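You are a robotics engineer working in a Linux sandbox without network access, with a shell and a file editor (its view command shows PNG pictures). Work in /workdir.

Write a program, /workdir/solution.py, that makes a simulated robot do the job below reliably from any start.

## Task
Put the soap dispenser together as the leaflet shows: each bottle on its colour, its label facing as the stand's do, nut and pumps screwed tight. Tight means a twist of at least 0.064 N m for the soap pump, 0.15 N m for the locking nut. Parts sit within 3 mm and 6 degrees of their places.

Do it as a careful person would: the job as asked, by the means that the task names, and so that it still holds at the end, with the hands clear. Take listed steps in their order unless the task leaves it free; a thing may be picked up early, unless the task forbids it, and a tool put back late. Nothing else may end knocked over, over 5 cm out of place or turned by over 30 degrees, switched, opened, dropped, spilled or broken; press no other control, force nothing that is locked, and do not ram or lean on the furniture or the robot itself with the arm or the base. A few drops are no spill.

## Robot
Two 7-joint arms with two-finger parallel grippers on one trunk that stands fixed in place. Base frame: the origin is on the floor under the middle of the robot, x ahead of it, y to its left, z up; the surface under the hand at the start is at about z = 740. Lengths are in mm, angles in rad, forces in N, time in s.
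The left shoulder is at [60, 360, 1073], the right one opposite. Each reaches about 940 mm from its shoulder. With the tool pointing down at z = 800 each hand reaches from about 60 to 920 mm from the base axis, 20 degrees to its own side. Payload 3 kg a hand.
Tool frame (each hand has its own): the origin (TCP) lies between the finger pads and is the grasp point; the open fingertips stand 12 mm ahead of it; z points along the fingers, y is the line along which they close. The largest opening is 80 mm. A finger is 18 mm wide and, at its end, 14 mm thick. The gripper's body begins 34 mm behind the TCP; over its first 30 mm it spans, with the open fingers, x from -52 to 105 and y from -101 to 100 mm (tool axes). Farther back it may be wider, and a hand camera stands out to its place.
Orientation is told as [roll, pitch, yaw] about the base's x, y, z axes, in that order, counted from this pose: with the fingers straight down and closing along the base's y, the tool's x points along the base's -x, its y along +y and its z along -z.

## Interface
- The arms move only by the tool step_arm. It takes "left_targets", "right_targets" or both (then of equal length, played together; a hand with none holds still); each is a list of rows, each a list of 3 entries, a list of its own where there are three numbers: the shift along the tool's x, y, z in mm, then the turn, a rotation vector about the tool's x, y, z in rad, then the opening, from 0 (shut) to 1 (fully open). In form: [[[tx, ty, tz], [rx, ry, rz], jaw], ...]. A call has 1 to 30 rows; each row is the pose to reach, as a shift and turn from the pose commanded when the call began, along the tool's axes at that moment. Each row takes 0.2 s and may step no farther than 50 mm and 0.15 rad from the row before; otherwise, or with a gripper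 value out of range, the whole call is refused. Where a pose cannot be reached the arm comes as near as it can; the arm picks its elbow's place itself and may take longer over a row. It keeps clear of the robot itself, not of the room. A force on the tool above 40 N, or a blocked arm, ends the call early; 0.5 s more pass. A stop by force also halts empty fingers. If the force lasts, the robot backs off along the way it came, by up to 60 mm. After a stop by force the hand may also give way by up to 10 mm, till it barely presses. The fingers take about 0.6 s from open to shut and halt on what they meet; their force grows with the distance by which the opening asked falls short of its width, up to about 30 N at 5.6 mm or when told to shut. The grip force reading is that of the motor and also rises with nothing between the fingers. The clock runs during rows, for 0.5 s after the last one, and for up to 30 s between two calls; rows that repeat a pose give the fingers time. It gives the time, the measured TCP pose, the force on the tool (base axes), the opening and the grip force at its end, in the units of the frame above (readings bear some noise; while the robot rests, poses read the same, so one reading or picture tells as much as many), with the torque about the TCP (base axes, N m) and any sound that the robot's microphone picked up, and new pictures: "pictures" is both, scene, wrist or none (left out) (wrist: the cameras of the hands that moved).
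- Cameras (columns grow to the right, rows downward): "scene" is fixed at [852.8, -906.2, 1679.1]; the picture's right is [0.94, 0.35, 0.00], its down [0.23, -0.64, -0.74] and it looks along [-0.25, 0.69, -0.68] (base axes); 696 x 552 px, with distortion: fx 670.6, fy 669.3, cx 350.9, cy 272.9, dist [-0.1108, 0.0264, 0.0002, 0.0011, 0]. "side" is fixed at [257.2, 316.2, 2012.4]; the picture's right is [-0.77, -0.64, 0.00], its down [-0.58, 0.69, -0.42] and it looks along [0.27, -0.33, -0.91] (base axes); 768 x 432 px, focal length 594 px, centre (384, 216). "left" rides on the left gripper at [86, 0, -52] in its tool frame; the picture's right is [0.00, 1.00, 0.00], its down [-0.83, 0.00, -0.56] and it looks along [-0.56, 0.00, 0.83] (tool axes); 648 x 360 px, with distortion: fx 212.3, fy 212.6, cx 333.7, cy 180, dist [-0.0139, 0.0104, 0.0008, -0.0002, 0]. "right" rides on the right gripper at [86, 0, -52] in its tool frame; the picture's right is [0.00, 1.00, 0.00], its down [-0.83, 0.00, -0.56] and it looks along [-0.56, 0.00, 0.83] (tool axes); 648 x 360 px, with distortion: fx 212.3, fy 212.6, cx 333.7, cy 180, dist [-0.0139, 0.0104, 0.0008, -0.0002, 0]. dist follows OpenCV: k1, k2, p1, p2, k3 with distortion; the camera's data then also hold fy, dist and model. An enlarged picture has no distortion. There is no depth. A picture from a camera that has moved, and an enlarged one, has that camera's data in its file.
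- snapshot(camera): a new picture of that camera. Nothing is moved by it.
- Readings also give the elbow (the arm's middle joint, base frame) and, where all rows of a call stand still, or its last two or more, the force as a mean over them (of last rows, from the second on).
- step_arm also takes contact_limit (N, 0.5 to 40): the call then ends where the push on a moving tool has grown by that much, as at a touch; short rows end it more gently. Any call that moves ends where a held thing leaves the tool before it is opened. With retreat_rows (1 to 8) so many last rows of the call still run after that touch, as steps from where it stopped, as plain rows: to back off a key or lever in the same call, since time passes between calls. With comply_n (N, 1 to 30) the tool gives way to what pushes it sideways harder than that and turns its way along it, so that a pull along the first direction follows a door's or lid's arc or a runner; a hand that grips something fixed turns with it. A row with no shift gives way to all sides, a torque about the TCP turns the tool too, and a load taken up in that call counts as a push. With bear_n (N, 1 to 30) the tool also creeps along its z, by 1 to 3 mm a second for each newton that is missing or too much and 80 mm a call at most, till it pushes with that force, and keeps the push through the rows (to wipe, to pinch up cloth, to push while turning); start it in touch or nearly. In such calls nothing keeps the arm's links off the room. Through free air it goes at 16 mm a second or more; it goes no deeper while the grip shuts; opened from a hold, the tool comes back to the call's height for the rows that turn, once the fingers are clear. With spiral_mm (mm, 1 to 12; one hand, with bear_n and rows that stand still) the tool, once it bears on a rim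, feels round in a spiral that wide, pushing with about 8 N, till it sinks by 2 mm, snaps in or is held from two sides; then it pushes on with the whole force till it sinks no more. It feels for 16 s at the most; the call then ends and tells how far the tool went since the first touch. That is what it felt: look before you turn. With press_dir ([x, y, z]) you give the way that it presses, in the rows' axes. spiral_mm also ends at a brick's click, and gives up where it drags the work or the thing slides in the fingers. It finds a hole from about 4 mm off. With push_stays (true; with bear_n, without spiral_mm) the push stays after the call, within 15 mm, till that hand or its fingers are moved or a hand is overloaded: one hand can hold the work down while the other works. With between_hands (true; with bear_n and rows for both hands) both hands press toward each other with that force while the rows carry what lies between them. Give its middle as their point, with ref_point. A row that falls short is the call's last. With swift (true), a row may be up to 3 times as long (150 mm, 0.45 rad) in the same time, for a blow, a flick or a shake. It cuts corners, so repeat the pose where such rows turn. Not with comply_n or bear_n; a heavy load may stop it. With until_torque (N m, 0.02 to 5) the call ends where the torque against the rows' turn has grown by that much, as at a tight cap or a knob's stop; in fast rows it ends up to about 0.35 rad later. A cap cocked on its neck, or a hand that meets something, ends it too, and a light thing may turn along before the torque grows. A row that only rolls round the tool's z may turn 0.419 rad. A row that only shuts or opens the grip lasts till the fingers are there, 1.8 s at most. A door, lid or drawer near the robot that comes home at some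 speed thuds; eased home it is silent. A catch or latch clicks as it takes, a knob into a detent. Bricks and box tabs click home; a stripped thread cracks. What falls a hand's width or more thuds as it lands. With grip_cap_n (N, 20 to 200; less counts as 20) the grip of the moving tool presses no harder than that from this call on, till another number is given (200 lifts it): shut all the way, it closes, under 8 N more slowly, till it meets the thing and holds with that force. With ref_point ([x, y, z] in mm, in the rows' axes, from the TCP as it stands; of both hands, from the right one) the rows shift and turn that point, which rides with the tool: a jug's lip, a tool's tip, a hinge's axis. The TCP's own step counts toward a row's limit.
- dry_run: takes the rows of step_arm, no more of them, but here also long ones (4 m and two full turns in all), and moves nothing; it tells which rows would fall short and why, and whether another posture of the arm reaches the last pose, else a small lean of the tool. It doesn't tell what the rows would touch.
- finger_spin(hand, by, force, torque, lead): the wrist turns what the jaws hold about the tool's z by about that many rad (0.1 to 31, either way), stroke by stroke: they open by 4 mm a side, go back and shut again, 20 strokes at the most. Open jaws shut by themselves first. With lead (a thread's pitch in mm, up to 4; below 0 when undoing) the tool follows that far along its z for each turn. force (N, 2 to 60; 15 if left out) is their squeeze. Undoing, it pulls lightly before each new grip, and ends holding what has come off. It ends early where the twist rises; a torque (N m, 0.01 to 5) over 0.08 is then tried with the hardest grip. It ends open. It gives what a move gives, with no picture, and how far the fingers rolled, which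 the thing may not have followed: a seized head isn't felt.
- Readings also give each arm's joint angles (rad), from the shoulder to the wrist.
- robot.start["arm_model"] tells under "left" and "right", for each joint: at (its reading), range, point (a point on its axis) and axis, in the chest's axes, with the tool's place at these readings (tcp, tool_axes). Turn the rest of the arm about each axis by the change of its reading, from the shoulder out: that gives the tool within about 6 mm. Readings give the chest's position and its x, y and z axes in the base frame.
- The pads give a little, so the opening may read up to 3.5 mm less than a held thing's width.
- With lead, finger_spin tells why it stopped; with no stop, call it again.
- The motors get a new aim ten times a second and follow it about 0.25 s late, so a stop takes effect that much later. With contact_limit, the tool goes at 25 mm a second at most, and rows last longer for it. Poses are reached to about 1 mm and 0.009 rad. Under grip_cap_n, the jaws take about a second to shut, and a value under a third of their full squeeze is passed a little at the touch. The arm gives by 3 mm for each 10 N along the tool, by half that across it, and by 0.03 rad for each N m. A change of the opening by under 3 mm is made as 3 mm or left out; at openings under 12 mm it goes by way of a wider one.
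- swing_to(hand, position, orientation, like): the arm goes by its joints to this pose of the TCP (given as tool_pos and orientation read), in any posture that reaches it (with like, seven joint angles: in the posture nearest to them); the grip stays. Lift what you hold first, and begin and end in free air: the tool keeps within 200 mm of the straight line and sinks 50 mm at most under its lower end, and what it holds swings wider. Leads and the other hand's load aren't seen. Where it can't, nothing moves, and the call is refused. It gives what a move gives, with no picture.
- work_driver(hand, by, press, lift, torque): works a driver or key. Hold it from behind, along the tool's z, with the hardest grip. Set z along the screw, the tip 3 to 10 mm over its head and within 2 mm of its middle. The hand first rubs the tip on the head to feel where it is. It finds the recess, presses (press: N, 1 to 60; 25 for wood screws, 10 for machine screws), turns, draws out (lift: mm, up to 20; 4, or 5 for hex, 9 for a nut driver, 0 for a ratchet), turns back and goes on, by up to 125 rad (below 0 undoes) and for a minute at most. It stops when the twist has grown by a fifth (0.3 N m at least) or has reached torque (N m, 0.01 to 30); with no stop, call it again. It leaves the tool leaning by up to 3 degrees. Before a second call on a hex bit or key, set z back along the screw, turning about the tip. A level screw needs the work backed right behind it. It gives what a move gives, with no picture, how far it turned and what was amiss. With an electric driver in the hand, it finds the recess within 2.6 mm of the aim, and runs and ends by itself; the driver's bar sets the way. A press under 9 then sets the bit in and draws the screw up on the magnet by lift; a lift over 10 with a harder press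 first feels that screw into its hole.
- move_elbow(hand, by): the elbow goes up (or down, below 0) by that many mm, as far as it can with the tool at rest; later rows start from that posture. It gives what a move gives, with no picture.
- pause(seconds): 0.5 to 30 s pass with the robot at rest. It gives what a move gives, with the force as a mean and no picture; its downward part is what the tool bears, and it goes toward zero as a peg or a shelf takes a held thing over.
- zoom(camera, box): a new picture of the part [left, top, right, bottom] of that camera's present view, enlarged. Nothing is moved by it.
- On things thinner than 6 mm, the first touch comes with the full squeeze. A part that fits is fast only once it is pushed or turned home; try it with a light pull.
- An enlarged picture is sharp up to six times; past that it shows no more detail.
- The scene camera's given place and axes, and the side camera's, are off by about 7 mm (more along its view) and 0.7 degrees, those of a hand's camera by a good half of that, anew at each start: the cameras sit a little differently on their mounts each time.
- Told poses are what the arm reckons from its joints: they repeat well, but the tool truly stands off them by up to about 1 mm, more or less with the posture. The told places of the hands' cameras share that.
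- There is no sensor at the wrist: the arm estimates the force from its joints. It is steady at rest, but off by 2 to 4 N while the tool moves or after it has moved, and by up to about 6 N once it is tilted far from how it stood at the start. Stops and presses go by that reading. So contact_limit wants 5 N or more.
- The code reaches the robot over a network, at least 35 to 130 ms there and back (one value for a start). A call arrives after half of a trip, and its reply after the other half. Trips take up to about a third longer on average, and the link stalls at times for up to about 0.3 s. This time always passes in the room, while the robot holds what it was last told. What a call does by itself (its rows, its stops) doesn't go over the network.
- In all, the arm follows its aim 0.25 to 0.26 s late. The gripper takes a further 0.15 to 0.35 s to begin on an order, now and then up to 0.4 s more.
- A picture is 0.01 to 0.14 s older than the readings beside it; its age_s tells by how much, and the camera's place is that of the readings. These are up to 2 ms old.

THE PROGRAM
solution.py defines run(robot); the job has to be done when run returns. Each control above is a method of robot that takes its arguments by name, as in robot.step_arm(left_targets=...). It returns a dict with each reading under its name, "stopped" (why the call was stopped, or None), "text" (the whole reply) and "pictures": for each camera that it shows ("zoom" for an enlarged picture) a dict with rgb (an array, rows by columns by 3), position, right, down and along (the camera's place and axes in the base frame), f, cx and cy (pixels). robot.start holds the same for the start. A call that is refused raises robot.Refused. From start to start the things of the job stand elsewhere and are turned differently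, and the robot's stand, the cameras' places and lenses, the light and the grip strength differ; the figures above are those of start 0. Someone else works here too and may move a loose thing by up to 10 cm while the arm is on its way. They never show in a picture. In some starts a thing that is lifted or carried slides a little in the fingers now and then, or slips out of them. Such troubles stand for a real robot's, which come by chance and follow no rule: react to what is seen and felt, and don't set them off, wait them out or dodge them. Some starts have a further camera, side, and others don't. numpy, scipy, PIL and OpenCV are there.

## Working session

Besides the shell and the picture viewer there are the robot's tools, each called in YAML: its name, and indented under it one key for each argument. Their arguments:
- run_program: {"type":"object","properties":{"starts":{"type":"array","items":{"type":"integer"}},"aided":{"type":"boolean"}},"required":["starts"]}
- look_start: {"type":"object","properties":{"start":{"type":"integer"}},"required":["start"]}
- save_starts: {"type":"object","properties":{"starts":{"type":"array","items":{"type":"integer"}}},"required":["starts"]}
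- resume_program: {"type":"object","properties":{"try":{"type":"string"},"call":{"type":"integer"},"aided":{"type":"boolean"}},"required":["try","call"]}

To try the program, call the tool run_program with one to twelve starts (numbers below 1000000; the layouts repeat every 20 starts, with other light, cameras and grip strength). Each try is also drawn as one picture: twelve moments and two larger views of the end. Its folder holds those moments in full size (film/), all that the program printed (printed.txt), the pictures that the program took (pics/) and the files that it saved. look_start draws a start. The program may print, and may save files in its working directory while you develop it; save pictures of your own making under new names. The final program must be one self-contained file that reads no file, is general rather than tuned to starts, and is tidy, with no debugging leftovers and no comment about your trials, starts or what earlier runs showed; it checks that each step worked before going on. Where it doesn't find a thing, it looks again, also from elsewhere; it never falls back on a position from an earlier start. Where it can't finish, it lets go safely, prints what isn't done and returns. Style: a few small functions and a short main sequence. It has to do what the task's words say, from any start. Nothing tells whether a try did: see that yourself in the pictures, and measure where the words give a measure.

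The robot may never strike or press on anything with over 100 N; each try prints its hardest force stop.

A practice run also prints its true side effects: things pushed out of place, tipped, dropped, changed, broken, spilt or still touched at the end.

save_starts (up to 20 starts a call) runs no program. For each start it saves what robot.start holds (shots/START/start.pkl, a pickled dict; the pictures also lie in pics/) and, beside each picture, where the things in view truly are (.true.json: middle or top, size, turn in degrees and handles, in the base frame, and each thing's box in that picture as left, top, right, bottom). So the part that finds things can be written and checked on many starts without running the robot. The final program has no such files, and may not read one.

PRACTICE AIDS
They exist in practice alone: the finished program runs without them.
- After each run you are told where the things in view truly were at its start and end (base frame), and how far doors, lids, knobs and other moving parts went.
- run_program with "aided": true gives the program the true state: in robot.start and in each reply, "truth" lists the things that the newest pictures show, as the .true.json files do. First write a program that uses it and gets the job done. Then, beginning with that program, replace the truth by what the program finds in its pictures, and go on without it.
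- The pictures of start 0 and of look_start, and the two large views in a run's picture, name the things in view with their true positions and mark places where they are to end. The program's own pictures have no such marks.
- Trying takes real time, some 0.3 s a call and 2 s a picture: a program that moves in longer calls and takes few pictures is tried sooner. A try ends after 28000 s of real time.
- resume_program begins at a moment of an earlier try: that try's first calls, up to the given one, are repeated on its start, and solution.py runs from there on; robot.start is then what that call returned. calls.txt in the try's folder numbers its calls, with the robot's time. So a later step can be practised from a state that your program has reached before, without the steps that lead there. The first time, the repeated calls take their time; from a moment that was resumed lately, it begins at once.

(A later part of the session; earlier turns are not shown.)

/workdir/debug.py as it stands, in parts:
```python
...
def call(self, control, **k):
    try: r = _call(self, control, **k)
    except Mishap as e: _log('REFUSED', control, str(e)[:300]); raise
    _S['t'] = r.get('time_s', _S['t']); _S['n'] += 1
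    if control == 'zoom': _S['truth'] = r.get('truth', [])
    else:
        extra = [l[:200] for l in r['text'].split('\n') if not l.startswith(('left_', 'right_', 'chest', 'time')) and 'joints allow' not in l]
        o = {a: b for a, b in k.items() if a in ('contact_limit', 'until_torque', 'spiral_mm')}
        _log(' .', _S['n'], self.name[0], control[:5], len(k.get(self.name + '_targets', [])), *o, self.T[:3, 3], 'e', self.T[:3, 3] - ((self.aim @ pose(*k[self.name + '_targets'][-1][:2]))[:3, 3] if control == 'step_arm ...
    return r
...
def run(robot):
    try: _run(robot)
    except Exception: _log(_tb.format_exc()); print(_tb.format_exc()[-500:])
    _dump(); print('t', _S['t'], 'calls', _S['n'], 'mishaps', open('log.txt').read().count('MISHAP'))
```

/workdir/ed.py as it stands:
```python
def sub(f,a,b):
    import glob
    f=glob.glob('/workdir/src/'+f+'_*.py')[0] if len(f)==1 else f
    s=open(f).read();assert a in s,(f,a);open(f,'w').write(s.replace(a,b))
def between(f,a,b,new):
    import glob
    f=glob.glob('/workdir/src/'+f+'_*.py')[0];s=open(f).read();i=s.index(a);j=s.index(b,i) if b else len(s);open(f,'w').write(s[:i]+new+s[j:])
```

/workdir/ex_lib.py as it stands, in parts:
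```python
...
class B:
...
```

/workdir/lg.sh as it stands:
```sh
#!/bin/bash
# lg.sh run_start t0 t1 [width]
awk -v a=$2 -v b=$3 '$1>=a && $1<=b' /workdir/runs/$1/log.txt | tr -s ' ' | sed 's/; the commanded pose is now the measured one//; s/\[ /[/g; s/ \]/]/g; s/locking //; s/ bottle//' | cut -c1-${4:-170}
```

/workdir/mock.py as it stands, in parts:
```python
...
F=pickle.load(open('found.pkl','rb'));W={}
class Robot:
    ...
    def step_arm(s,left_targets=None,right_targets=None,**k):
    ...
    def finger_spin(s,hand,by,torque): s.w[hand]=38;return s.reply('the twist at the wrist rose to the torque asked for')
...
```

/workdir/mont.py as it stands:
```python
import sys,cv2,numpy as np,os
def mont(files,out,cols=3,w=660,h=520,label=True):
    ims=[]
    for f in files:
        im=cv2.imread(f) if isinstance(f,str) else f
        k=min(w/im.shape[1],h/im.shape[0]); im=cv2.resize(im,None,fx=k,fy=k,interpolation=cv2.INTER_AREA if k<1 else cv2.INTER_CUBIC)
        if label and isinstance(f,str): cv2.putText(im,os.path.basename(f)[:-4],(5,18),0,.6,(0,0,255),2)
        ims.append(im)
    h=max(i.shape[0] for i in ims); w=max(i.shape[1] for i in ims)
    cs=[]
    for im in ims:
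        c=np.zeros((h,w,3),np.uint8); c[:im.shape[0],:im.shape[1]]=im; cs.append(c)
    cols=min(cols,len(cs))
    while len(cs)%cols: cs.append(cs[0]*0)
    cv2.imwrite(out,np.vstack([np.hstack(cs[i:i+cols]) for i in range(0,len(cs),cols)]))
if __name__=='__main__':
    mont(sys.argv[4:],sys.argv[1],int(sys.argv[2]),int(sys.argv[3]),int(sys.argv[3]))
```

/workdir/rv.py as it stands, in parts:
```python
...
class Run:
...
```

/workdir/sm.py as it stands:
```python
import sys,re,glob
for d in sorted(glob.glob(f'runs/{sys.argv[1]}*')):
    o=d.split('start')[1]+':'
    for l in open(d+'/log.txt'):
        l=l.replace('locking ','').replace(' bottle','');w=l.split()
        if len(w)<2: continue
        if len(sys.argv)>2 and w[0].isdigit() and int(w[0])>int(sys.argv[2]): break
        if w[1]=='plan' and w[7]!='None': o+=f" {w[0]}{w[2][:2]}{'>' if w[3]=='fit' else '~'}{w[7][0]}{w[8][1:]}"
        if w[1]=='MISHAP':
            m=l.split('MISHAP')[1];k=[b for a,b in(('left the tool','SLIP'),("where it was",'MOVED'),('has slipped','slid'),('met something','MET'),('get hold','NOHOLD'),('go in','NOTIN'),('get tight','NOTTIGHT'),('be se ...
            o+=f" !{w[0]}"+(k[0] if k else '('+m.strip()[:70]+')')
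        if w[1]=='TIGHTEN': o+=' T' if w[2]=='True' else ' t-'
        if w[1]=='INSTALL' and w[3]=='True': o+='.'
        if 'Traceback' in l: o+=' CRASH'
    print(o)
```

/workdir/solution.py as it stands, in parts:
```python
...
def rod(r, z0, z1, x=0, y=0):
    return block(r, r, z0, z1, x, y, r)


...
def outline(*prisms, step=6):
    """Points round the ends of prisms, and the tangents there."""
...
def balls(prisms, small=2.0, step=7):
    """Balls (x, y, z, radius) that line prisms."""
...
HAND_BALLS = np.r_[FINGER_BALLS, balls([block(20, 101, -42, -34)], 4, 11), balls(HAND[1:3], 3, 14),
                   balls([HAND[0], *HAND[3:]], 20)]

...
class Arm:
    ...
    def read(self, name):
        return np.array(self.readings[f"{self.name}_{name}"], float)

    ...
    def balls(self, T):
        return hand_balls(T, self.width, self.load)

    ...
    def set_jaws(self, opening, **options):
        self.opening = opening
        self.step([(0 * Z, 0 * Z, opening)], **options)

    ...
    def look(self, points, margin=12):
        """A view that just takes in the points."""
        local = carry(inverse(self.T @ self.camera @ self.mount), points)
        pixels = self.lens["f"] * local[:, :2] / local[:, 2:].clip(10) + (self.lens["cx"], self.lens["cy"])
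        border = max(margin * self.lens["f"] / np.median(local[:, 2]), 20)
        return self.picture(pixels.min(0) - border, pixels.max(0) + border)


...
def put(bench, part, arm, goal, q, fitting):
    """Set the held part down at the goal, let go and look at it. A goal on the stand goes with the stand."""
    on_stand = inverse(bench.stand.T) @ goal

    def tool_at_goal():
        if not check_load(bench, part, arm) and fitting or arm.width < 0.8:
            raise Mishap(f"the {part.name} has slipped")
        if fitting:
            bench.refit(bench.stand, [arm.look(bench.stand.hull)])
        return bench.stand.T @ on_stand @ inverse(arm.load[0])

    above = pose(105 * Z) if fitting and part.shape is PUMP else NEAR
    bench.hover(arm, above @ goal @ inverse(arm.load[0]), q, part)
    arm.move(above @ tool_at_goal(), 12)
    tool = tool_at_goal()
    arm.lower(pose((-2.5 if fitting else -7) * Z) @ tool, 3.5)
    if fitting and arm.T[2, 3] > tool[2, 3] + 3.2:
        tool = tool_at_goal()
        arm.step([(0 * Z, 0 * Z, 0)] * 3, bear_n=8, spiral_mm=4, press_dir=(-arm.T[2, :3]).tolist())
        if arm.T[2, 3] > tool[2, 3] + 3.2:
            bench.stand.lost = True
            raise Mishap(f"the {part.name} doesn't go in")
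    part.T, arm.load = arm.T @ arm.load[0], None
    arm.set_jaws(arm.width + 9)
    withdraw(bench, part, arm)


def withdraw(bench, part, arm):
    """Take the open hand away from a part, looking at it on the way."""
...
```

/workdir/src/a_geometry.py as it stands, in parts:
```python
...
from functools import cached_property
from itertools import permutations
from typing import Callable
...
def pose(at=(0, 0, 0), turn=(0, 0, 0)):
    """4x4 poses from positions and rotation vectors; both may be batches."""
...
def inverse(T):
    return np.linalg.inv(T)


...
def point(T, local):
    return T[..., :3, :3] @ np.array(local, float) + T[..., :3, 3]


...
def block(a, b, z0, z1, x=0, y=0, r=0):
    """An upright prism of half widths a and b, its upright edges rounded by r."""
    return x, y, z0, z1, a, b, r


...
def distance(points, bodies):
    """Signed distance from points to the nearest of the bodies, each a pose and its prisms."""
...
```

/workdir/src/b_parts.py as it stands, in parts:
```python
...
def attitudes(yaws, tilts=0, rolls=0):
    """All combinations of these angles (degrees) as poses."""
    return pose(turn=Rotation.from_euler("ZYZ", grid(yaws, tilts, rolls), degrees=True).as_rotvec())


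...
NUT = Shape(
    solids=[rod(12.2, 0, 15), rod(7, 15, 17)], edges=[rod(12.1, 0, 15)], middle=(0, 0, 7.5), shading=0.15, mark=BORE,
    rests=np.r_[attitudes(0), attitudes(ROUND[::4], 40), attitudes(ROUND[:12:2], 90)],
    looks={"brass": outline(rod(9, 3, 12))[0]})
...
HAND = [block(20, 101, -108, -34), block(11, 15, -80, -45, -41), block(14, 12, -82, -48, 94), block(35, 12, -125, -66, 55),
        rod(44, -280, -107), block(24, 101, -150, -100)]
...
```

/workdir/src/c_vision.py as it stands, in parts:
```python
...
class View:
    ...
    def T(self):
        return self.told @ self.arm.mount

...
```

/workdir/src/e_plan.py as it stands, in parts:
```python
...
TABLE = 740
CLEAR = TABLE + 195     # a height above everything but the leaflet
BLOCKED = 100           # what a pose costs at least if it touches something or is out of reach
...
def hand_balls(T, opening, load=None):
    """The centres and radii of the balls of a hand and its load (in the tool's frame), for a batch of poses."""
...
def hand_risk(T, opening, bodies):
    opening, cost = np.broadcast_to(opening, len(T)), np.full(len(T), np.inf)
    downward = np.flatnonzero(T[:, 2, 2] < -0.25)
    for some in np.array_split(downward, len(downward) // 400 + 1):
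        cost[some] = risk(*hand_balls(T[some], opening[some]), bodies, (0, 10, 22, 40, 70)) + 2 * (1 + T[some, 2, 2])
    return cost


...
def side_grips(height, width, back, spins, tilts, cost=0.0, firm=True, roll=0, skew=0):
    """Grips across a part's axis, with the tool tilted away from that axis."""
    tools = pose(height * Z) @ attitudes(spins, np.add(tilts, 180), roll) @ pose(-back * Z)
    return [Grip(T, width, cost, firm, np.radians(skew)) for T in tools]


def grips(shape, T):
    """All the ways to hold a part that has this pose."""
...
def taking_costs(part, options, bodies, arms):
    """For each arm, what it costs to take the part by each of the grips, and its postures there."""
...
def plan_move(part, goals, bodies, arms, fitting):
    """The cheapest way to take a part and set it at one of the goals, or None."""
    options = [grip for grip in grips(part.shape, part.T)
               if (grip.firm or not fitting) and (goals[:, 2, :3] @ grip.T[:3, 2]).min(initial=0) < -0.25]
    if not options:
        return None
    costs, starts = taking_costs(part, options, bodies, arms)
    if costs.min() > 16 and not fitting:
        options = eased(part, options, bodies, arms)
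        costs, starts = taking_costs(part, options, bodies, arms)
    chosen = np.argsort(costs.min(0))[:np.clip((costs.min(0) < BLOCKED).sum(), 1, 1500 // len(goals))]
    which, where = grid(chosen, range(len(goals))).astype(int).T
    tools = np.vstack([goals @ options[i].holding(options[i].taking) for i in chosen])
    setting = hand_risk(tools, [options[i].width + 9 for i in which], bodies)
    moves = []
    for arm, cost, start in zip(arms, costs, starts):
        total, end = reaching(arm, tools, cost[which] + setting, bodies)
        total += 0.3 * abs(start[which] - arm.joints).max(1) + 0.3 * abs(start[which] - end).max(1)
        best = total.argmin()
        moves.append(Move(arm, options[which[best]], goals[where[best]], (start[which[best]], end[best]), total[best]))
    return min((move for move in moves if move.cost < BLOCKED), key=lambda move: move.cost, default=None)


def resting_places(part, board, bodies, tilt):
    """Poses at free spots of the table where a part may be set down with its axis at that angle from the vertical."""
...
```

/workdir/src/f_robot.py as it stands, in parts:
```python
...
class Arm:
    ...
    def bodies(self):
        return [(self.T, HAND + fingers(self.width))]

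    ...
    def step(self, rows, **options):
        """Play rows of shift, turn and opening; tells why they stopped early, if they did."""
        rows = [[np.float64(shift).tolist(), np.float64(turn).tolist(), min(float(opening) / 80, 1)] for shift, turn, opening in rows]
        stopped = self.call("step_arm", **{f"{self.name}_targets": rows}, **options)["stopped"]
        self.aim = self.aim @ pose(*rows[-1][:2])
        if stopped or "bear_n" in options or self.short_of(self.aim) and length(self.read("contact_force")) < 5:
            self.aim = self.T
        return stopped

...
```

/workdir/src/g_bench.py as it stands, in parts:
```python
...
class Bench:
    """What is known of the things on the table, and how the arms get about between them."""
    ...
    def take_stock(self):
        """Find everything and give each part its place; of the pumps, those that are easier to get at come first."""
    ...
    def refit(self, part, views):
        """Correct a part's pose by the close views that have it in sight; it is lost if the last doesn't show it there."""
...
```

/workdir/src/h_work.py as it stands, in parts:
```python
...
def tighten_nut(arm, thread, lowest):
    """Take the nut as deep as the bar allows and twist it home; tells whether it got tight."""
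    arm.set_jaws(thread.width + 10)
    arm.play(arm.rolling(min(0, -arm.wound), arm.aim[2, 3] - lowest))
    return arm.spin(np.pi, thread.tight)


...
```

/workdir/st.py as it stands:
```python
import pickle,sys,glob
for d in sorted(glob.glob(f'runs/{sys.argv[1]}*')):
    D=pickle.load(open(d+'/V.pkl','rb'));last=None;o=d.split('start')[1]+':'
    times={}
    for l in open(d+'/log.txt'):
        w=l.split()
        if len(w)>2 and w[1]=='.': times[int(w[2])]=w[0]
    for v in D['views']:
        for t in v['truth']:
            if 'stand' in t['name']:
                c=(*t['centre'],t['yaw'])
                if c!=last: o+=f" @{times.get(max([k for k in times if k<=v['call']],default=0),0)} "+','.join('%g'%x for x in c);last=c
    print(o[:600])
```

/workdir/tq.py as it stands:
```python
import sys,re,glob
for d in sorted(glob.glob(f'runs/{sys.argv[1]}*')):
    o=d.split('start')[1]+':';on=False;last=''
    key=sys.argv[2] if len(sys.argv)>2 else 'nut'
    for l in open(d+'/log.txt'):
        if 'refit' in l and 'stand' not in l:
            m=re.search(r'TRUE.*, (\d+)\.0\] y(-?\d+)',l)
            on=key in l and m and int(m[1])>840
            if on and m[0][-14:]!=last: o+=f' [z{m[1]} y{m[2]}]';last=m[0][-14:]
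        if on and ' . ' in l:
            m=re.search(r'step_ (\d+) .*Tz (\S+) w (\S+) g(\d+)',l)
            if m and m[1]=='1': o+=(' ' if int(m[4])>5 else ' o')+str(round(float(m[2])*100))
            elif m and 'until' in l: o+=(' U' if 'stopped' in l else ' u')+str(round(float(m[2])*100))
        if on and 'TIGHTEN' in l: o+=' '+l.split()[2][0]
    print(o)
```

```bash
cd /workdir && sed -i "s/else k\['position'\])/else k.get('position', self.T[:3, 3]))/; s/print(_tb.format_exc()\[-500:\])/print(_tb.format_exc()[-100:])/" debug.py; python3 sm.py 025; python3 tq.py 025; for s in 22 26 27 29 30 31; do echo == $s; grep -B3 -A2 MISHAP runs/025_start$s/log.txt | tr -s ' ' | cut -c1-200; done
```

```text
22: 42nu~l24 108pu~r45 147ye>l42. 187bl~l42 219bl>l42. 251gr>l42. 284ba>l52. 313nu>r24 !326MOVED 353nu>r24 CRASH
26: 40ye>r42. 102bl~r42 135bl>r42. 168gr>l42 !189SLIP 248gr~l42 292gr>r42. 328ba>l52. 363nu>l24 CRASH
27: 41nu~l24 !85MOVED 96nu~l24 128ye>l42. 165bl>l42. 198gr>l42. 232ba>l52. 261nu>l24 CRASH
29: 88pu~l41 134ye>r42 !149MOVED 174ye>r42. 220bl>l42. 259gr>l42. 291ba>l52. 320nu>l24 CRASH
30: 37ye>l42. 102bl>l42 !117SLIP 143bl>l42. 177gr>l42. 211ba>r52. 265nu>l24 CRASH
31: 40pu~l41 107pu~r13 !133SLIP 158ye>l42. 203bl>l42 243bl>l42. 274gr>l42. 307ba>l52. 338nu>r24 CRASH
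22: [z879 y-41] o5 o5 -1 u-2 U-10 u2 u-9 u2 u-6 u-11 u-7 u20 o-10
26: [z879 y-139] o27 o24 24 u7 u17 u26 u11 u25 u16 u18 u16 24 o30 o35
27: [z879 y-129] o7 o18 8 u11 u12 u11 u18 u-5 U4 u-3 U30 u9 u30 11 o6 o4
29: [z879 y-12] o21 o4 1 u-12 u8 U-4 u-4 u-1 u-11 u-3 U3 u3 u-7 u2 o6 o6
30: [z879 y171] o1 o16 24 u14 u15 u9 u1 u27 u11 u9 u1 o14
31: [z879 y-91] o2 o-1 -6 u-7 u0 u-5 u-7 u-1 u-5 u3 u5 u-2 o-3 o-3
== 22
323 . 248 r swing 0 [ 517.4 -288. 947.2] e [0.4 0.5 0.2] F [-0.5 -1. 1.9] Tz 0.05 w 33.0 g0 j7 -3.0
323 refit close_in locking nut v [106] share 0.65 [ 517.6 -288.7 747.5] tilt0 yaw-71 d[ 0.6 -0.2 0. ] r[-0. -0. 0.2] TRUE [517.0, -289.0, 748.0] y173 t0
326 . 250 r step_ 15 [ 517.7 -289.2 799.6] e [ 0.1 -0.5 -0.4] F [-0.9 -0.1 1.8] Tz 0.03 w 33.0 g0 j7 -2.8
326 MISHAP the locking nut isn't where it was
326 refit close_in locking nut v [106, 107] share 0.01 [ 517.6 -288.7 747.5] tilt0 yaw-71 d[0. 0. 0.] r[-0. -0. -0.] TRUE [451.0, -328.0, 748.0] y171 t0
327 . 252 r step_ 1 [ 517.6 -289.3 799.8] e [-0. -0.6 -0.2] F [-0.8 -0.3 1.7] Tz 0.02 w 33.0 g0 j7 -2.8
== 26
185 . 153 l step_ 4 [753.3 211.3 890.8] e [ 0.2 0.4 -0.3] F [-1.1 -0.6 1. ] Tz 0.24 w 41.3 g38 j7 -2.3
187 . 154 l step_ 5 [ 752.8 211.4 1028.9] e [-0.3 0.5 -0.6] F [-0.3 -0.3 1.9] Tz -0.06 w 41.3 g38 j7 -2.3
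189 . 155 l swing 0 [ 694.1 19.4 1030.4] e [39. 71.1 1. ] F [-0.7 -2.2 2.4] Tz 0.26 w 0.0 g0 j7 -1.3 heard: thud stopped (left hand): the held thing left the tool; the commanded pose is now the measur
189 MISHAP stopped (left hand): the held thing left the tool; the commanded pose is now the measured one
190 . 156 l step_ 1 [ 695.9 23.7 1029.7] e [ 1.8 4.3 -0.7] F [0. 0.2 1.8] Tz 0.18 w 0.0 g27 j7 -1.3
191 . 157 l step_ 1 [ 696. 23.7 1029.7] e [0.1 0. 0. ] F [-0.1 0.2 1.8] Tz 0.18 w 9.9 g0 j7 -1.3
== 27
82 . 72 l swing 0 [790.5 15.5 948.7] e [ 0. -0.2 0.2] F [-2.8 -2.2 -0.2] Tz 0.09 w 42.9 g0 j7 -0.1
82 refit close_in locking nut v [53] share 0.62 [789.4 13.4 759. ] tilt0 yaw-23 d[-1.6 0.5 -0. ] r[-3.2 -2.9 0.2] TRUE [790.0, 13.0, 759.0] y-172 t0
85 . 74 l step_ 14 [788.4 17.3 816. ] e [0.1 0.4 0.2] F [-0.4 -0.6 0.5] Tz 0.35 w 42.9 g0 j7 -0.2
85 MISHAP the locking nut isn't where it was
85 refit close_in locking nut v [53, 54] share 0.1 [789.4 13.4 759. ] tilt0 yaw-23 d[0. 0. 0.] r[ 0. -0. -0.] TRUE [800.0, 70.0, 759.0] y-166 t0
86 . 76 l step_ 1 [788.4 17.3 816. ] e [0.1 0.4 0.2] F [-0.2 -0.5 0.4] Tz 0.35 w 42.9 g0 j7 -0.2
== 29
145 . 109 r swing 0 [369.5 147.4 948.7] e [-0.2 0.1 -0.4] F [ 0.7 -0.3 1.4] Tz 0.06 w 51.0 g0 j7 1.0
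145 refit close_in yellow bottle v [69] share 0.71 [399.4 154.2 763.3] tilt93 yaw11 d[1.5 0.2 1.4] r[ 0.7 -1.7 0.2] TRUE [388.0, 152.0, 761.0] y104 t90
149 . 111 r step_ 14 [370.7 147.8 811.1] e [-0.3 0.5 0.3] F [-1.2 0. 1.2] Tz 0.1 w 51.0 g0 j7 1.2
149 MISHAP the yellow bottle isn't where it was
149 refit close_in yellow bottle v [69, 70] share 0.08 [399.4 154.2 763.3] tilt93 yaw11 d[0. 0. 0.] r[ 0. -0. 0.] TRUE [316.0, 88.0, 761.0] y107 t90
150 . 113 r step_ 1 [370.9 147.6 811.1] e [-0.1 0.3 0.3] F [-1. -0.2 0.8] Tz 0.11 w 51.0 g0 j7 1.2
== 30
114 . 101 l step_ 9 contact_limit [661.5 336.9 846.7] e [ 0.1 -0.1 0.6] F [-1.2 -0.7 -0.4] Tz 0.26 w 50.5 g0 j7 -2.7
116 . 102 l step_ 1 [661.5 337. 846.7] e [ 0.1 -0. 0.6] F [-1.1 -0.8 -0.2] Tz 0.26 w 41.4 g31 j7 -2.7
117 . 103 l step_ 3 [661.5 336.3 891. ] e [ 0.1 -0.7 -0.1] F [-0.8 0.6 -0.7] Tz -0.13 w 0.0 g17 j7 -2.7 stopped in row 3 (left hand): the held thing left the tool; the commanded pose is now the measur
117 MISHAP stopped in row 3 (left hand): the held thing left the tool; the commanded pose is now the measured one
118 . 104 l step_ 1 [661.5 336.4 891.2] e [0. 0.1 0.2] F [-0.7 0.4 -0.6] Tz -0.12 w 0.0 g17 j7 -2.7
119 . 105 l step_ 1 [661.5 336.4 891.2] e [0. 0.1 0.2] F [-0.7 0.4 -0.5] Tz -0.13 w 9.9 g0 j7 -2.7
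== 31
130 . 103 r step_ 1 [716.9 -52.5 797.5] e [1.7 2.7 0.9] F [ 6.6 5.5 -0.7] Tz 0.32 w 5.2 g45 j7 -1.5
131 . 104 r step_ 4 [716.3 -54.9 839.5] e [ 1.1 0.3 -2.1] F [ 5.8 2.1 -5. ] Tz 0.21 w 4.2 g44 j7 -1.5
133 . 105 r step_ 6 [715.1 -79.5 918.3] e [ -0.1 20.7 -67.9] F [-0.6 -0.4 -0.5] Tz -0.12 w 0.0 g31 j7 -1.6 stopped in row 4 (right hand): the held thing left the tool; the commanded pose is now the me
133 MISHAP stopped in row 4 (right hand): the held thing left the tool; the commanded pose is now the measured one
134 . 106 r step_ 1 [715.2 -79.4 918.5] e [0.1 0.1 0.2] F [-0.8 0. -0.6] Tz -0.1 w 0.0 g31 j7 -1.6
135 . 107 r step_ 1 [715.2 -79.4 918.5] e [0.1 0.1 0.2] F [-0.8 -0.1 -0.7] Tz -0.1 w 10.1 g0 j7 -1.6
```

```bash
cd /workdir && grep -n "stopped" runs/025_start31/log.txt | grep -v "torque grew\|changed by as" | tr -s ' ' | cut -c1-260; python3 st.py 025 | tail -3 | cut -c1-300; ./lg.sh 025_start31 105 131 | cut -c1-180;  ./lg.sh 025_start31 224 243 | cut -c1-180; tail -3 runs/025_start27/calls.txt; ./lg.sh 025_start27 360 390 | head -5
```

```text
75:133 . 105 r step_ 6 [715.1 -79.5 918.3] e [ -0.1 20.7 -67.9] F [-0.6 -0.4 -0.5] Tz -0.12 w 0.0 g31 j7 -1.6 stopped in row 4 (right hand): the held thing left the tool; the commanded pose is now the measured one
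76:133 MISHAP stopped in row 4 (right hand): the held thing left the tool; the commanded pose is now the measured one
141:237 . 174 l step_ 3 spiral_mm [654.8 102.3 840.7] e [-0.7 -1.8 -4.8] F [-1.7 2.1 1.1] Tz -0.22 w 42.0 g44 j7 -0.7 the left tool went since the first touch: [-0.8, -1.9, -4.3] stops so far: 1, the hardest at 44 N stopped in row 3 (left hand): the force on t
253:374 . 278 r step_ 3 spiral_mm [654.8 -17.5 886.2] e [-1. -0.7 -4.2] F [ 1. 0.4 -1.4] Tz -0.02 w 22.8 g44 j7 1.0 the right tool went since the first touch: [-0.6, -0.7, -0.1] stops so far: 1, the hardest at 44 N stopped in row 3 (right hand): it sank and be
316: stopped = self.call("finger_spin", hand=self.name, by=by, torque=torque)["stopped"]
29: @5 655,60,813,-90
30: @5 655,60,813,-90
31: @5 655,110,813,-90 @242 655,101,813,-90
105 . 89 l step_ 1 [421.9 -196. 818.9] e [-0.3 0.1 -0.9] F [-1. 0.8 1.7] Tz 0.0 w 49.0 g0 j7 -0.5
107 . 91 l step_ 5 [421.6 -195.5 948.4] e [-0.6 0.6 -0.5] F [-0.9 -0.5 -0.6] Tz -0.15 w 49.0 g0 j7 -0.4
107 refit withdraw pump v [57, 58] share 0.72 [414.1 -209.7 755.2] tilt90 yaw-77 d[-0.6 0.3 0.1] r[-3.1 -0.5 -0.1] TRUE [388.0, -213.0, 753.0] y103 t90
107 orient [414.1 -209.7 755.2] tilt90 yaw-77 sure 1.00
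107 plan pump stage 45 cpu 1.4 right w13 tilt7>25 off[-0.9 -3.4 -0.2 -4.3 0.6 4.1] cost 18.2 to [554.4 -330.6 754.9] tilt90 yaw149
111 . 93 r step_ 1 [330.3 -559.9 1079.8] e [0.3 0.1 -0.2] F [0.1 0.3 -1.] Tz 0.02 w 28.3 g0 j7 -1.1
114 . 94 l swing 0 [561.6 265.3 1054.5] e [0. -1.3 0.2] F [0.1 0.7 0.1] Tz -0.02 w 49.0 g0 j7 -0.8
117 . 95 l swing 0 [330.8 559.7 1080.] e [0.8 -0.3 0.] F [-1.7 -0.2 1.6] Tz -0.07 w 49.0 g0 j7 -1.1
120 . 96 r swing 0 [603.2 -420.6 1083.5] e [-0.4 -0.8 0.4] F [-0.2 1.1 -0.5] Tz -0.01 w 28.3 g0 j7 -1.4
122 . 97 r swing 0 [714.5 -56.2 948.5] e [-0.9 0.4 0.1] F [-1.5 -1.6 0.1] Tz -0.03 w 28.3 g0 j7 -1.6
122 refit close_in pump v [59] share 0.62 [776.7 -95.5 765.5] tilt107 yaw-117 d[0.5 0.9 -1.6] r[-1.9 -1.8 0.2] TRUE [757.0, -80.0, 774.0] y-4 t109
125 . 99 r step_ 11 [714.5 -55.4 840.1] e [-0.4 -0.6 0.] F [0. 0.6 -0.4] Tz -0.07 w 28.3 g0 j7 -1.5
125 refit close_in pump v [59, 60] share 0.57 [776.8 -95.2 765.8] tilt108 yaw-117 d[0.1 0.2 0.3] r[2. -0.2 -0.4] TRUE [757.0, -80.0, 774.0] y-4 t109
126 . 101 r step_ 1 [715.2 -55.4 839.6] e [0. -0.2 -0.5] F [-0.1 0.5 -1.3] Tz -0.05 w 28.3 g0 j7 -1.5
129 . 102 r step_ 9 contact_limit [715.1 -54.9 797.2] e [-0.1 0.3 0.6] F [-0.7 0.2 3.3] Tz -0.02 w 28.3 g0 j7 -1.5
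130 . 103 r step_ 1 [716.9 -52.5 797.5] e [1.7 2.7 0.9] F [6.6 5.5 -0.7] Tz 0.32 w 5.2 g45 j7 -1.5
131 . 104 r step_ 4 [716.3 -54.9 839.5] e [1.1 0.3 -2.1] F [5.8 2.1 -5.] Tz 0.21 w 4.2 g44 j7 -1.5
224 . 164 l swing 0 [655.2 105.2 1014.3] e [0.5 -0.8 -0.7] F [0.2 2.4 0.5] Tz -0.12 w 42.0 g43 j7 -0.9
224 inhand blue v 82 share 0.71 0.71 [0.2 -0.1 0.9 0.3 0.7 0.] kept [655.3 108.5 984.3] tilt0 yaw-0 TRUE [655.0, 110.0, 995.0] y-90 t0
224 refit tool_at_goal stand v [83] share 0.74 [654.8 108.7 761.6] tilt0 yaw-0 d[0.2 -0.6 -0.] r[0. 0. 0.2] TRUE [655.0, 110.0, 813.0] y-90 t0
227 . 167 l step_ 11 [654.5 105.2 885.4] e [-0.3 -0.1 -0.6] F [-0.3 2.2 1.9] Tz 0.19 w 42.0 g44 j7 -0.8
227 inhand blue v 84 share 0.71 0.72 [-0.1 0.1 0.6 0.4 0.7 0.] kept [654.6 108.5 855.4] tilt0 yaw-0 TRUE [655.0, 110.0, 866.0] y-90 t0
227 refit tool_at_goal stand v [85] share 0.75 [655.2 108.6 761.6] tilt0 yaw-0 d[0.4 -0.1 -0.] r[0. -0. 0.] TRUE [655.0, 110.0, 813.0] y-90 t0
228 . 170 l step_ 1 [655.2 104.5 885.8] e [-0. -0.8 -0.2] F [-0.9 2.6 1.4] Tz 0.02 w 42.0 g44 j7 -0.8
232 . 171 l step_ 14 contact_limit [655.5 104.1 845.5] e [0.3 -1.2 7.] F [-1. 1.9 2.5] Tz -0.2 w 42.0 g44 j7 -0.8 stopped in row 14 (left hand): the force on the tool cha
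232 inhand blue v 86 share 0.7 0.7 [-0. 0.3 0.9 0.2 1.4 0.1] kept [655.6 107.3 815.5] tilt0 yaw-0 TRUE [656.0, 109.0, 826.0] y-90 t1
232 refit tool_at_goal stand v [87] share 0.71 [655.4 108.7 761.6] tilt0 yaw0 d[0.2 0.1 0.] r[-0. -0. 0.] TRUE [655.0, 110.0, 813.0] y-90 t0
237 . 174 l step_ 3 spiral_mm [654.8 102.3 840.7] e [-0.7 -1.8 -4.8] F [-1.7 2.1 1.1] Tz -0.22 w 42.0 g44 j7 -0.7 the left tool went since the first touch: [-0.8, -1.9, -
239 . 175 l step_ 1 [655.5 102.9 841.4] e [0.7 0.6 0.7] F [-1.6 1.9 2.5] Tz -0.2 w 51.1 g0 j7 -0.7 stops so far: 1, the hardest at 44 N
240 . 176 l step_ 4 [654.9 81.8 858.] e [-0.1 3.2 -1.1] F [0.8 8.5 -0.2] Tz -0.07 w 51.1 g0 j7 -0.8 stops so far: 1, the hardest at 44 N
242 . 177 l step_ 1 [655.1 78.9 880.3] e [0.1 0.3 1.2] F [-0.8 2. 0.2] Tz -0.16 w 51.1 g0 j7 -0.8 stops so far: 1, the hardest at 44 N
243 . 179 l step_ 3 [654.7 78.6 950.1] e [-0.3 -0. 0.9] F [-0.5 2.9 -0.4] Tz -0.29 w 51.1 g0 j7 -0.8 stops so far: 1, the hardest at 44 N
243 refit withdraw blue v [88, 89] share 0.64 [654.4 100.6 810.9] tilt0 yaw0 d[-0.3 -3.5 0.4] r[3. -0.1 -0.1] TRUE [654.0, 101.0, 821.0] y-90 t0
243 orient [654.4 100.6 810.9] tilt0 yaw0 sure 0.00
243 INSTALL blue False
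243 plan blue fit 1 cpu 0.4 left w42 tilt0>0 off[0. 0. 0. 0. 0. 0.] cost 2.9 to [655.4 108.7 811.] tilt0 yaw0
261 369.5 s step_arm
262 370.3 s step_arm
263 382.0 s finger_spin
360 . 257 l step_ 14 [704.2 -8.8 879.9] e [-0.5 -0. -0.2] F [-1.5 0.9 0.2] Tz 0.12 w 24.3 g29 j7 1.2
363 . 258 l step_ 12 until_torque [704.9 -8.6 879.1] e [0.2 0.2 -0.3] F [1.6 0.6 -1.2] Tz 0.3 w 24.3 g29 j7 -3.1
368 . 259 l step_ 14 [704.5 -8.3 879.4] e [-0.2 0.5 0.] F [0.4 0.7 -2.] Tz 0.08 w 24.3 g29 j7 1.3
368 . 260 l step_ 1 until_torque [704.2 -8.8 879.3] e [-0.5 -0. -0.] F [-1.4 0.6 0.2] Tz 0.11 w 23.7 g29 j7 1.1
370 . 261 l step_ 1 [704.3 -8.9 879.3] e [-0.4 -0.1 -0.] F [0.7 -0.4 0.] Tz 0.06 w 33.6 g0 j7 1.1
```

```bash
cd /workdir && grep "^203 plan" runs/025_start31/log.txt; grep "^237" runs/025_start31/log.txt | cut -c100-600; cat > t23.py <<'E'
from rv import *
R=Run('025_start31');v=R[86];T=v.d['tool'];S=v.d['stand'][0]
print(T)
for nm,p in (('stud',(0,-118,125)),('post',(0,-112,111.4)),('post60',(0,-112,60)),('wall',(0,-38,30))):
    l=point(inverse(T),point(S,p));print(nm,l,[round(float(distance(l[None],[(pose(),[h])])[0]),1) for h in HAND])
E
python3 t23.py; ls runs/025_start31/film
```

```text
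203 plan blue bottle fit 1 cpu 0.2 left w42 tilt34>55 off[0. 0. 0. 0. 0. 0.] cost 9.7 to [654.7 109.3 811. ] tilt0 yaw-0
 42.0 g44 j7 -0.7 the left tool went since the first touch: [-0.8, -1.9, -4.3] stops so far: 1, the hardest at 44 N stopped in row 3 (left hand): the force on the tool passed its limit at 44 N (the readings are from after the stop); the commanded pose is now the measured one
[[ -0.     1.     0.   655.5 ]
 [  0.58  -0.     0.82 104.1 ]
 [  0.82   0.    -0.58 845.5 ]
 [  0.     0.     0.     1.  ]]
stud [ -40.98   -0.16 -110.02] [21.1, 30.0, 124.2, 61.0, -3.0, 17.0]
post [-48.62  -0.2  -97.27] [28.6, 17.3, 129.5, 68.6, 10.8, 24.8]
post60 [-90.57  -0.34 -67.58] [70.6, 38.6, 170.6, 110.6, 61.0, 74.0]
wall [-72.32  -0.44  10.15] [68.5, 58.8, 163.0, 119.7, 120.5, 120.3]
00_0s.png
01_25s.png
02_72s.png
03_97s.png
04_120s.png
05_150s.png
06_179s.png
07_224s.png
08_266s.png
09_333s.png
10_393s.png
11_468s.png
```

```bash
cd /workdir && cat > e.py <<'E'
from ed import *
sub('e','''                   balls([HAND[0], *HAND[3:]], 20)]''','''                   balls([HAND[0], *HAND[3:]], 20), np.insert(outline(rod(40, -111, -111), step=9)[0], 3, 4, 1)]''')
sub('h','''    arm.set_jaws(arm.width + 9)
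    withdraw(bench, part, arm)
''','''    arm.set_jaws(arm.width + 9)
    withdraw(bench, part, arm)
    if fitting:
        bench.check_stand(arm)
''')
sub('h','''            bench.refit(bench.stand, [arm.look(bench.stand.hull)])''','''            bench.check_stand(arm)''')
s=open('src/g_bench.py').read()
open('src/g_bench.py','w').write(s+'''
    def check_stand(self, arm):
        self.refit(self.stand, [arm.look(self.stand.hull)])
''')
E
python3 e.py; cat ex_lib.py - > solution.py <<'E'
def run(robot):
    h='left';b=B(robot)
    def yaw():
        t=[t for t in robot.snapshot(camera=h)['truth'] if 'nut' in t['name']];print('YAW',t and t[0]['yaw'])
    def st(rows,**k): return robot.step_arm(left_targets=rows,**k)
    def spin(**k):
        r=robot.finger_spin(hand=h,**k);print(k,r['time_s'],r['left_tool_pos'],r['left_orientation'][2],r['left_contact_force'],r['fingers rolled'],r['strokes'],r['stopped'] and r['stopped'][-40:],end=' ');yaw()
    yaw()
    for i in range(4): spin(by=3.14159265358979,torque=.35)
    st([[[0,0,1],[0,0,0],38/80]])
    for i in range(2): spin(by=3.14,torque=.35)
E
```

```text
(no output)
```

resume_program:
  try: "025_start27"
  call: 262
  aided: true

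```text
start 27: the program ran to its end; ended at 455 s after 14 calls; force stops 0; side effects: none; picture: runs/026_start27/film.png
truly, at the start (base frame, mm): yellow dispenser bottle middle [638.0, 361.0, 811.0], turned 51.0 degrees; blue dispenser bottle middle [815.0, 396.0, 811.0], turned -38.0 degrees; green dispenser bottle middle [526.0, 337.0, 811.0], turned 47.0 degrees; locking bar middle [585.0, 110.0, 758.0], turned -90.0 degrees; soap pump middle [772.0, -81.0, 812.0], turned 166.0 degrees; soap pump middle [489.0, 3.0, 752.0], turned 157.0 degrees; soap pump middle [747.0, -171.0, 764.0], turned -103.0 degrees; locking nut middle [790.0, 13.0, 759.0], turned -172.0 degrees; dispenser stand middle [705.0, 110.0, 813.0], turned -90.0 degrees; dispenser work board middle [675.0, 110.0, 784.0], turned -90.0 degrees
truly, at the end (base frame, mm): yellow dispenser bottle middle [706.0, 171.0, 821.0], turned -90.0 degrees; blue dispenser bottle middle [705.0, 109.0, 821.0], turned -90.0 degrees; green dispenser bottle middle [705.0, 47.0, 821.0], turned -90.0 degrees; locking bar middle [705.0, 109.0, 857.0], turned -90.0 degrees; soap pump middle [777.0, -29.0, 760.0], turned 174.0 degrees; soap pump middle [490.0, 3.0, 752.0], turned 157.0 degrees; soap pump middle [747.0, -171.0, 764.0], turned -104.0 degrees; locking nut middle [704.0, -8.0, 873.0], turned -149.0 degrees; dispenser work board middle [675.0, 110.0, 784.0], turned -90.0 degrees; dispenser stand middle [705.0, 110.0, 813.0], turned -90.0 degrees; soap dispenser leaflet middle [945.0, 110.0, 873.0], turned -90.0 degrees
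truly, parts that move: iron heat dial turns from 0 (shut) to 270 (open) degrees: 0 at the start, 0 to 0 on the way, 0 at the end
YAW -130.0
{'by': 3.14159265358979, 'torque': 0.35} 382.9 [704.4, -8.3, 878.1] 0.297 [0.4, -1.1, -0.3] 0.192 2 t the wrist rose to the torque asked for YAW -140.0
{'by': 3.14159265358979, 'torque': 0.35} 395.1 [704.0, -8.8, 877.6] 0.25 [-0.4, -1.0, -2.0] 0.017 2 t the wrist rose to the torque asked for YAW -141.0
{'by': 3.14159265358979, 'torque': 0.35} 407.0 [703.6, -8.8, 877.6] 0.213 [0.5, -0.7, -1.0] 0.017 2 t the wrist rose to the torque asked for YAW -141.0
{'by': 3.14159265358979, 'torque': 0.35} 418.9 [703.7, -8.7, 877.6] 0.147 [1.0, -0.7, -0.3] 0.017 2 t the wrist rose to the torque asked for YAW -141.0
{'by': 3.14, 'torque': 0.35} 429.1 [704.3, -8.6, 877.2] -2.993 [1.3, -1.4, 0.1] 3.142 2 None YAW -143.0
{'by': 3.14, 'torque': 0.35} 455.2 [704.2, -9.3, 877.8] -2.194 [0.3, -3.1, -0.4] 2.251 3 t the wrist rose to the torque asked for YAW -149.0
```

```bash
cd /workdir && cat > e.py <<'E'
from ed import *
sub('h','''    """Take the nut as deep as the bar allows and twist it home; tells whether it got tight."""''','''    """Take the nut as deep as the bar allows and twist it home; tells whether it bore the torque twice."""''')
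sub('h','''    return arm.spin(np.pi, thread.tight)
''','''    return 2 in accumulate(arm.spin(np.pi, thread.tight) for _ in range(5))
''')
sub('a','import permutations','import accumulate, permutations')
sub('f','by=by, torque=torque)','by=by, force=60, torque=torque)')
E
python3 e.py; cat > t22.py <<'E'
from mock import *
W.update(o='',L=F[9],pics=0);b=Bench(Robot(9));b.take_stock();p=b.nut
p.T=pose((450,-200,757))@attitudes(0,180)[0];B=b.bodies(p)
G=resting_places(p,b.board,B,np.radians(105))
O=[g for g in grips(NUT,p.T) if (G[:,2,:3]@g.T[:3,2]).min()<-.25]
c,_=taking_costs(p,O,B,b.arms);c=c.min(0)
for i in np.argsort(c)[:22]:
    g=O[i];print(round(c[i],1),np.degrees(np.arccos(-(p.T@g.T)[2,2])).round(),np.degrees(np.arccos(-(G[0]@g.T)[2,2])).round(),hand_risk(G@g.T,33,B).min().round(1),end=' | ')
for s in (125,135,145,215,225,235):
  for g in side_grips(3,24,7.5,0,s):
    C,r=hand_balls((p.T@g.T)[None],np.array([33]))
    print('\n',s,[(distance(C[0]+k*Z,[p.body])-r).min().round(1) for k in (0,10,22)],(distance(C[0],B[:1])-r).min().round(1),end='')
E
python3 t22.py | sed 's/np.float64//g'
```

```text
5.5 0.0 75.0 1612.1 | 5.5 0.0 75.0 545.8 | 5.5 0.0 75.0 1588.0 | 5.5 0.0 75.0 573.5 | 5.5 0.0 75.0 1588.0 | 5.5 8.0 67.0 1344.0 | 5.5 8.0 67.0 1362.1 | 5.6 8.0 67.0 1344.0 | 5.6 8.0 67.0 387.7 | 5.6 8.0 67.0 354.6 | 5.7 20.0 56.0 928.2 | 5.8 20.0 55.0 935.0 | 5.8 20.0 55.0 1.5 | 5.9 20.0 56.0 158.8 | 5.9 20.0 56.0 928.2 | 6.1 20.0 58.0 818.4 | 6.3 8.0 68.0 1201.0 | 6.3 8.0 68.0 757.6 | 6.3 8.0 68.0 1201.0 | 6.4 20.0 58.0 818.4 | 6.4 20.0 58.0 584.4 | 6.4 35.0 42.0 349.5 | 
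 125 [(4.4), (4.4), (10.7)] -41.5
 135 [(4.5), (4.6), (11.2)] -21.9
 145 [(4.4), (4.9), (12.0)] -1.3
 215 [(4.4), (4.9), (12.0)] 5.5
 225 [(4.5), (4.6), (11.2)] 4.9
 235 [(4.4), (4.4), (10.7)] -7.9
```

```bash
cd /workdir && cat >> t22.py <<'E'
m=plan_move(p,G,B,b.arms,False);print(m and m.cost,len(G))
E
python3 t22.py | tail -1; time python3 stress.py n 60
```

```text
 235 [np.float64(4.4), np.float64(4.4), np.float64(10.7)] -7.98.957282754715502 48
0 t180 [-164, -207, 10] x655 nu:l24/8 nu:l24/0 nu:l24/0 nu:l24/0 FAIL
1 t180 [-47, -176, 10] x655 nu:r24/8 nu:r24/0 nu:r24/0 nu:r24/0 FAIL
2 t90 [55, -39, 12] x756 pu:r41/2*??? FAIL
3 t90 [-101, -251, 12] x656 pu:r30/0 pu:l41/15 pu:r30/0 pu:r30/0 FAIL
6 t180 [-278, -118, -1] x655 nu:l24/0 nu:l24/0 nu:l24/0 nu:l24/0 FAIL
7 t90 [-8, -169, 12] x706 pu:r41/15 pu:r30/75 pu:l5/3? FAIL
9 t180 [-235, -155, -1] x655 nu:l24/0 nu:l24/0 nu:l24/0 nu:l24/0 FAIL
15 t180 [-121, -204, 10] x655 nu:l24/20 nu:l24/0 nu:l24/0 nu:l24/0 FAIL
16 t90 [106, -57, 12] x755???? FAIL
17 t180 [-60, -102, 10] x655 nu:r24/45 nu:r24/0 nu:r24/0 nu:r24/0 FAIL
18 t180 [-16, -182, 10] x655 pu:r13/14* pu:r48/15?? FAIL
19 t180 [-138, 37, 10] x706 nu:r24/0 nu:r24/0 nu:r24/0 nu:r24/0 FAIL
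20 t90 [-20, -160, 12] x655 pu:r30/62 SWING(r0,d82,s71) pu:r41/30 pu:r41/30? FAIL
22 t180 [91, -115, 10] x756 pu:r41/2* pu:r13/0?? FAIL
23 t180 [-63, -304, -1] x656 nu:r24/3* nu:r24/0 nu:r24/0 nu:r24/0 FAIL
26 t90 [-76, -15, 12] x655 pu:r30/16??? FAIL
27 t180 [-70, -103, 10] x706 nu:r24/45 nu:r24/8 nu:r24/0 nu:r24/0 FAIL
28 t180 [2, -164, 10] x656 pu:r41/30 pu:r48/30?? FAIL
29 t180 [-104, -181, 10] x655 nu:r24/20 nu:r24/0 nu:r24/0 nu:r24/0 FAIL
31 t180 [46, -308, -1] x656 nu:r24/0 nu:r24/0 nu:r24/0 nu:r24/0 FAIL
32 t180 [-64, -180, 10] x705 nu:r24/7* nu:r24/0 nu:r24/0 nu:r24/0 FAIL
33 t180 [-141, -179, 10] x655 nu:l24/8 nu:l24/0 nu:l24/0 nu:l24/0 FAIL
34 t180 [-120, -68, 10] x656 nu:r24/0 nu:r24/0 nu:r24/0 nu:r24/0 FAIL
35 t180 [-35, -161, 10] x655 nu:r24/3* nu:l24/0 nu:l24/0 nu:l24/0 FAIL
36 t180 [68, -76, 10] x755???? FAIL
37 t180 [-139, -54, 10] x655 nu:r24/0 nu:r24/0 nu:r24/0 nu:r24/0 FAIL
42 t180 [86, 1, 10] x756 pu:r41/2*??? FAIL
43 t180 [-193, -297, -1] x656 nu:r24/8 nu:r24/0 nu:r24/0 nu:r24/0 FAIL
44 t180 [90, -135, 10] x655 nu:r24/9* nu:r24/0 nu:r24/0 nu:r24/0 FAIL
46 t180 [-61, -93, 10] x655 nu:r24/45 nu:r24/0 nu:r24/0 nu:r24/0 FAIL
47 t180 [-105, -21, 10] x706 nu:l24/0 nu:l24/0 nu:l24/0 nu:l24/0 FAIL
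48 t180 [65, -84, 10] x656 nu:r24/20 nu:r24/0 nu:r24/0 nu:r24/0 FAIL
49 t180 [-63, -253, 10] x655 nu:r24/20 nu:r24/0 nu:r24/0 nu:r24/0 FAIL
50 t180 [-262, -208, -1] x655 nu:l24/0 nu:l24/0 nu:l24/0 nu:l24/0 FAIL
51 t180 [-86, -112, 10] x656 nu:r24/20 nu:r24/0 nu:r24/0 nu:r24/0 FAIL
53 t0 [-2, -173, 8] x655 pu:r30/15??? FAIL
55 t180 [-263, -199, -1] x655 nu:l24/0 nu:l24/0 nu:l24/0 nu:l24/0 FAIL
56 t180 [85, -262, 10] x755 nu:r24/20 nu:r24/0 nu:r24/0 nu:r24/0 FAIL
57 t180 [-78, -114, 10] x655 nu:r24/45 nu:r24/0 nu:r24/0 nu:r24/0 FAIL
58 t180 [-151, -201, 10] x655 nu:l24/8 nu:l24/0 nu:l24/0 nu:l24/0 FAIL
59 t0 [74, -68, 8] x706 pu:l41/6* pu:r41/30?? FAIL
real	4m40.176s
user	8m54.138s
sys	0m6.222s
```

```bash
cd /workdir && cat > e.py <<'E'
from ed import *
sub('e','''    options = [grip for grip in grips(part.shape, part.T)
               if (grip.firm or not fitting) and (goals[:, 2, :3] @ grip.T[:3, 2]).min(initial=0) < -0.25]
    if not options:
''','''    options = [grip for grip in grips(part.shape, part.T) if grip.firm or not fitting]
    options = [grip for goal in goals[:1] for grip, cost in zip(options, hand_risk(
        goal @ [grip.T for grip in options], [grip.opening for grip in options], [TABLE_TOP])) if cost < 2 * BLOCKED]
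    if not options:
''')
sub('e','''CLEAR = TABLE''','''TABLE_TOP = pose(TABLE * Z), [block(2000, 2000, -300, 0)]
CLEAR = TABLE''')
E
python3 e.py; time python3 stress.py n 0 1 6 9 15 17 23 35 44 56; python3 stress.py b 40; python3 stress.py p 40;  python3 stress.py r 20
```

```text
33 t90 [78, 71, 21] x655???? FAIL
3 t0 [-71, -49, 15] x656 pu:l41/15 pu:l30/0?? FAIL
7 t0 [-72, 4, 15] x706 pu:l5/3 nu:l24/5?? FAIL
10 t0 [-92, 20, 15] x655???? FAIL
14 t0 [-101, 23, 15] x656 nu:l24/0??? FAIL
16 t0 [-83, -25, 15] x755 pu:l30/1 nu:r24/8* nu:r24/0 nu:r24/0 FAIL
18 t0 [-100, 31, 15] x655 nu:l24/1??? FAIL
real	0m26.001s
user	0m50.297s
sys	0m0.455s
```

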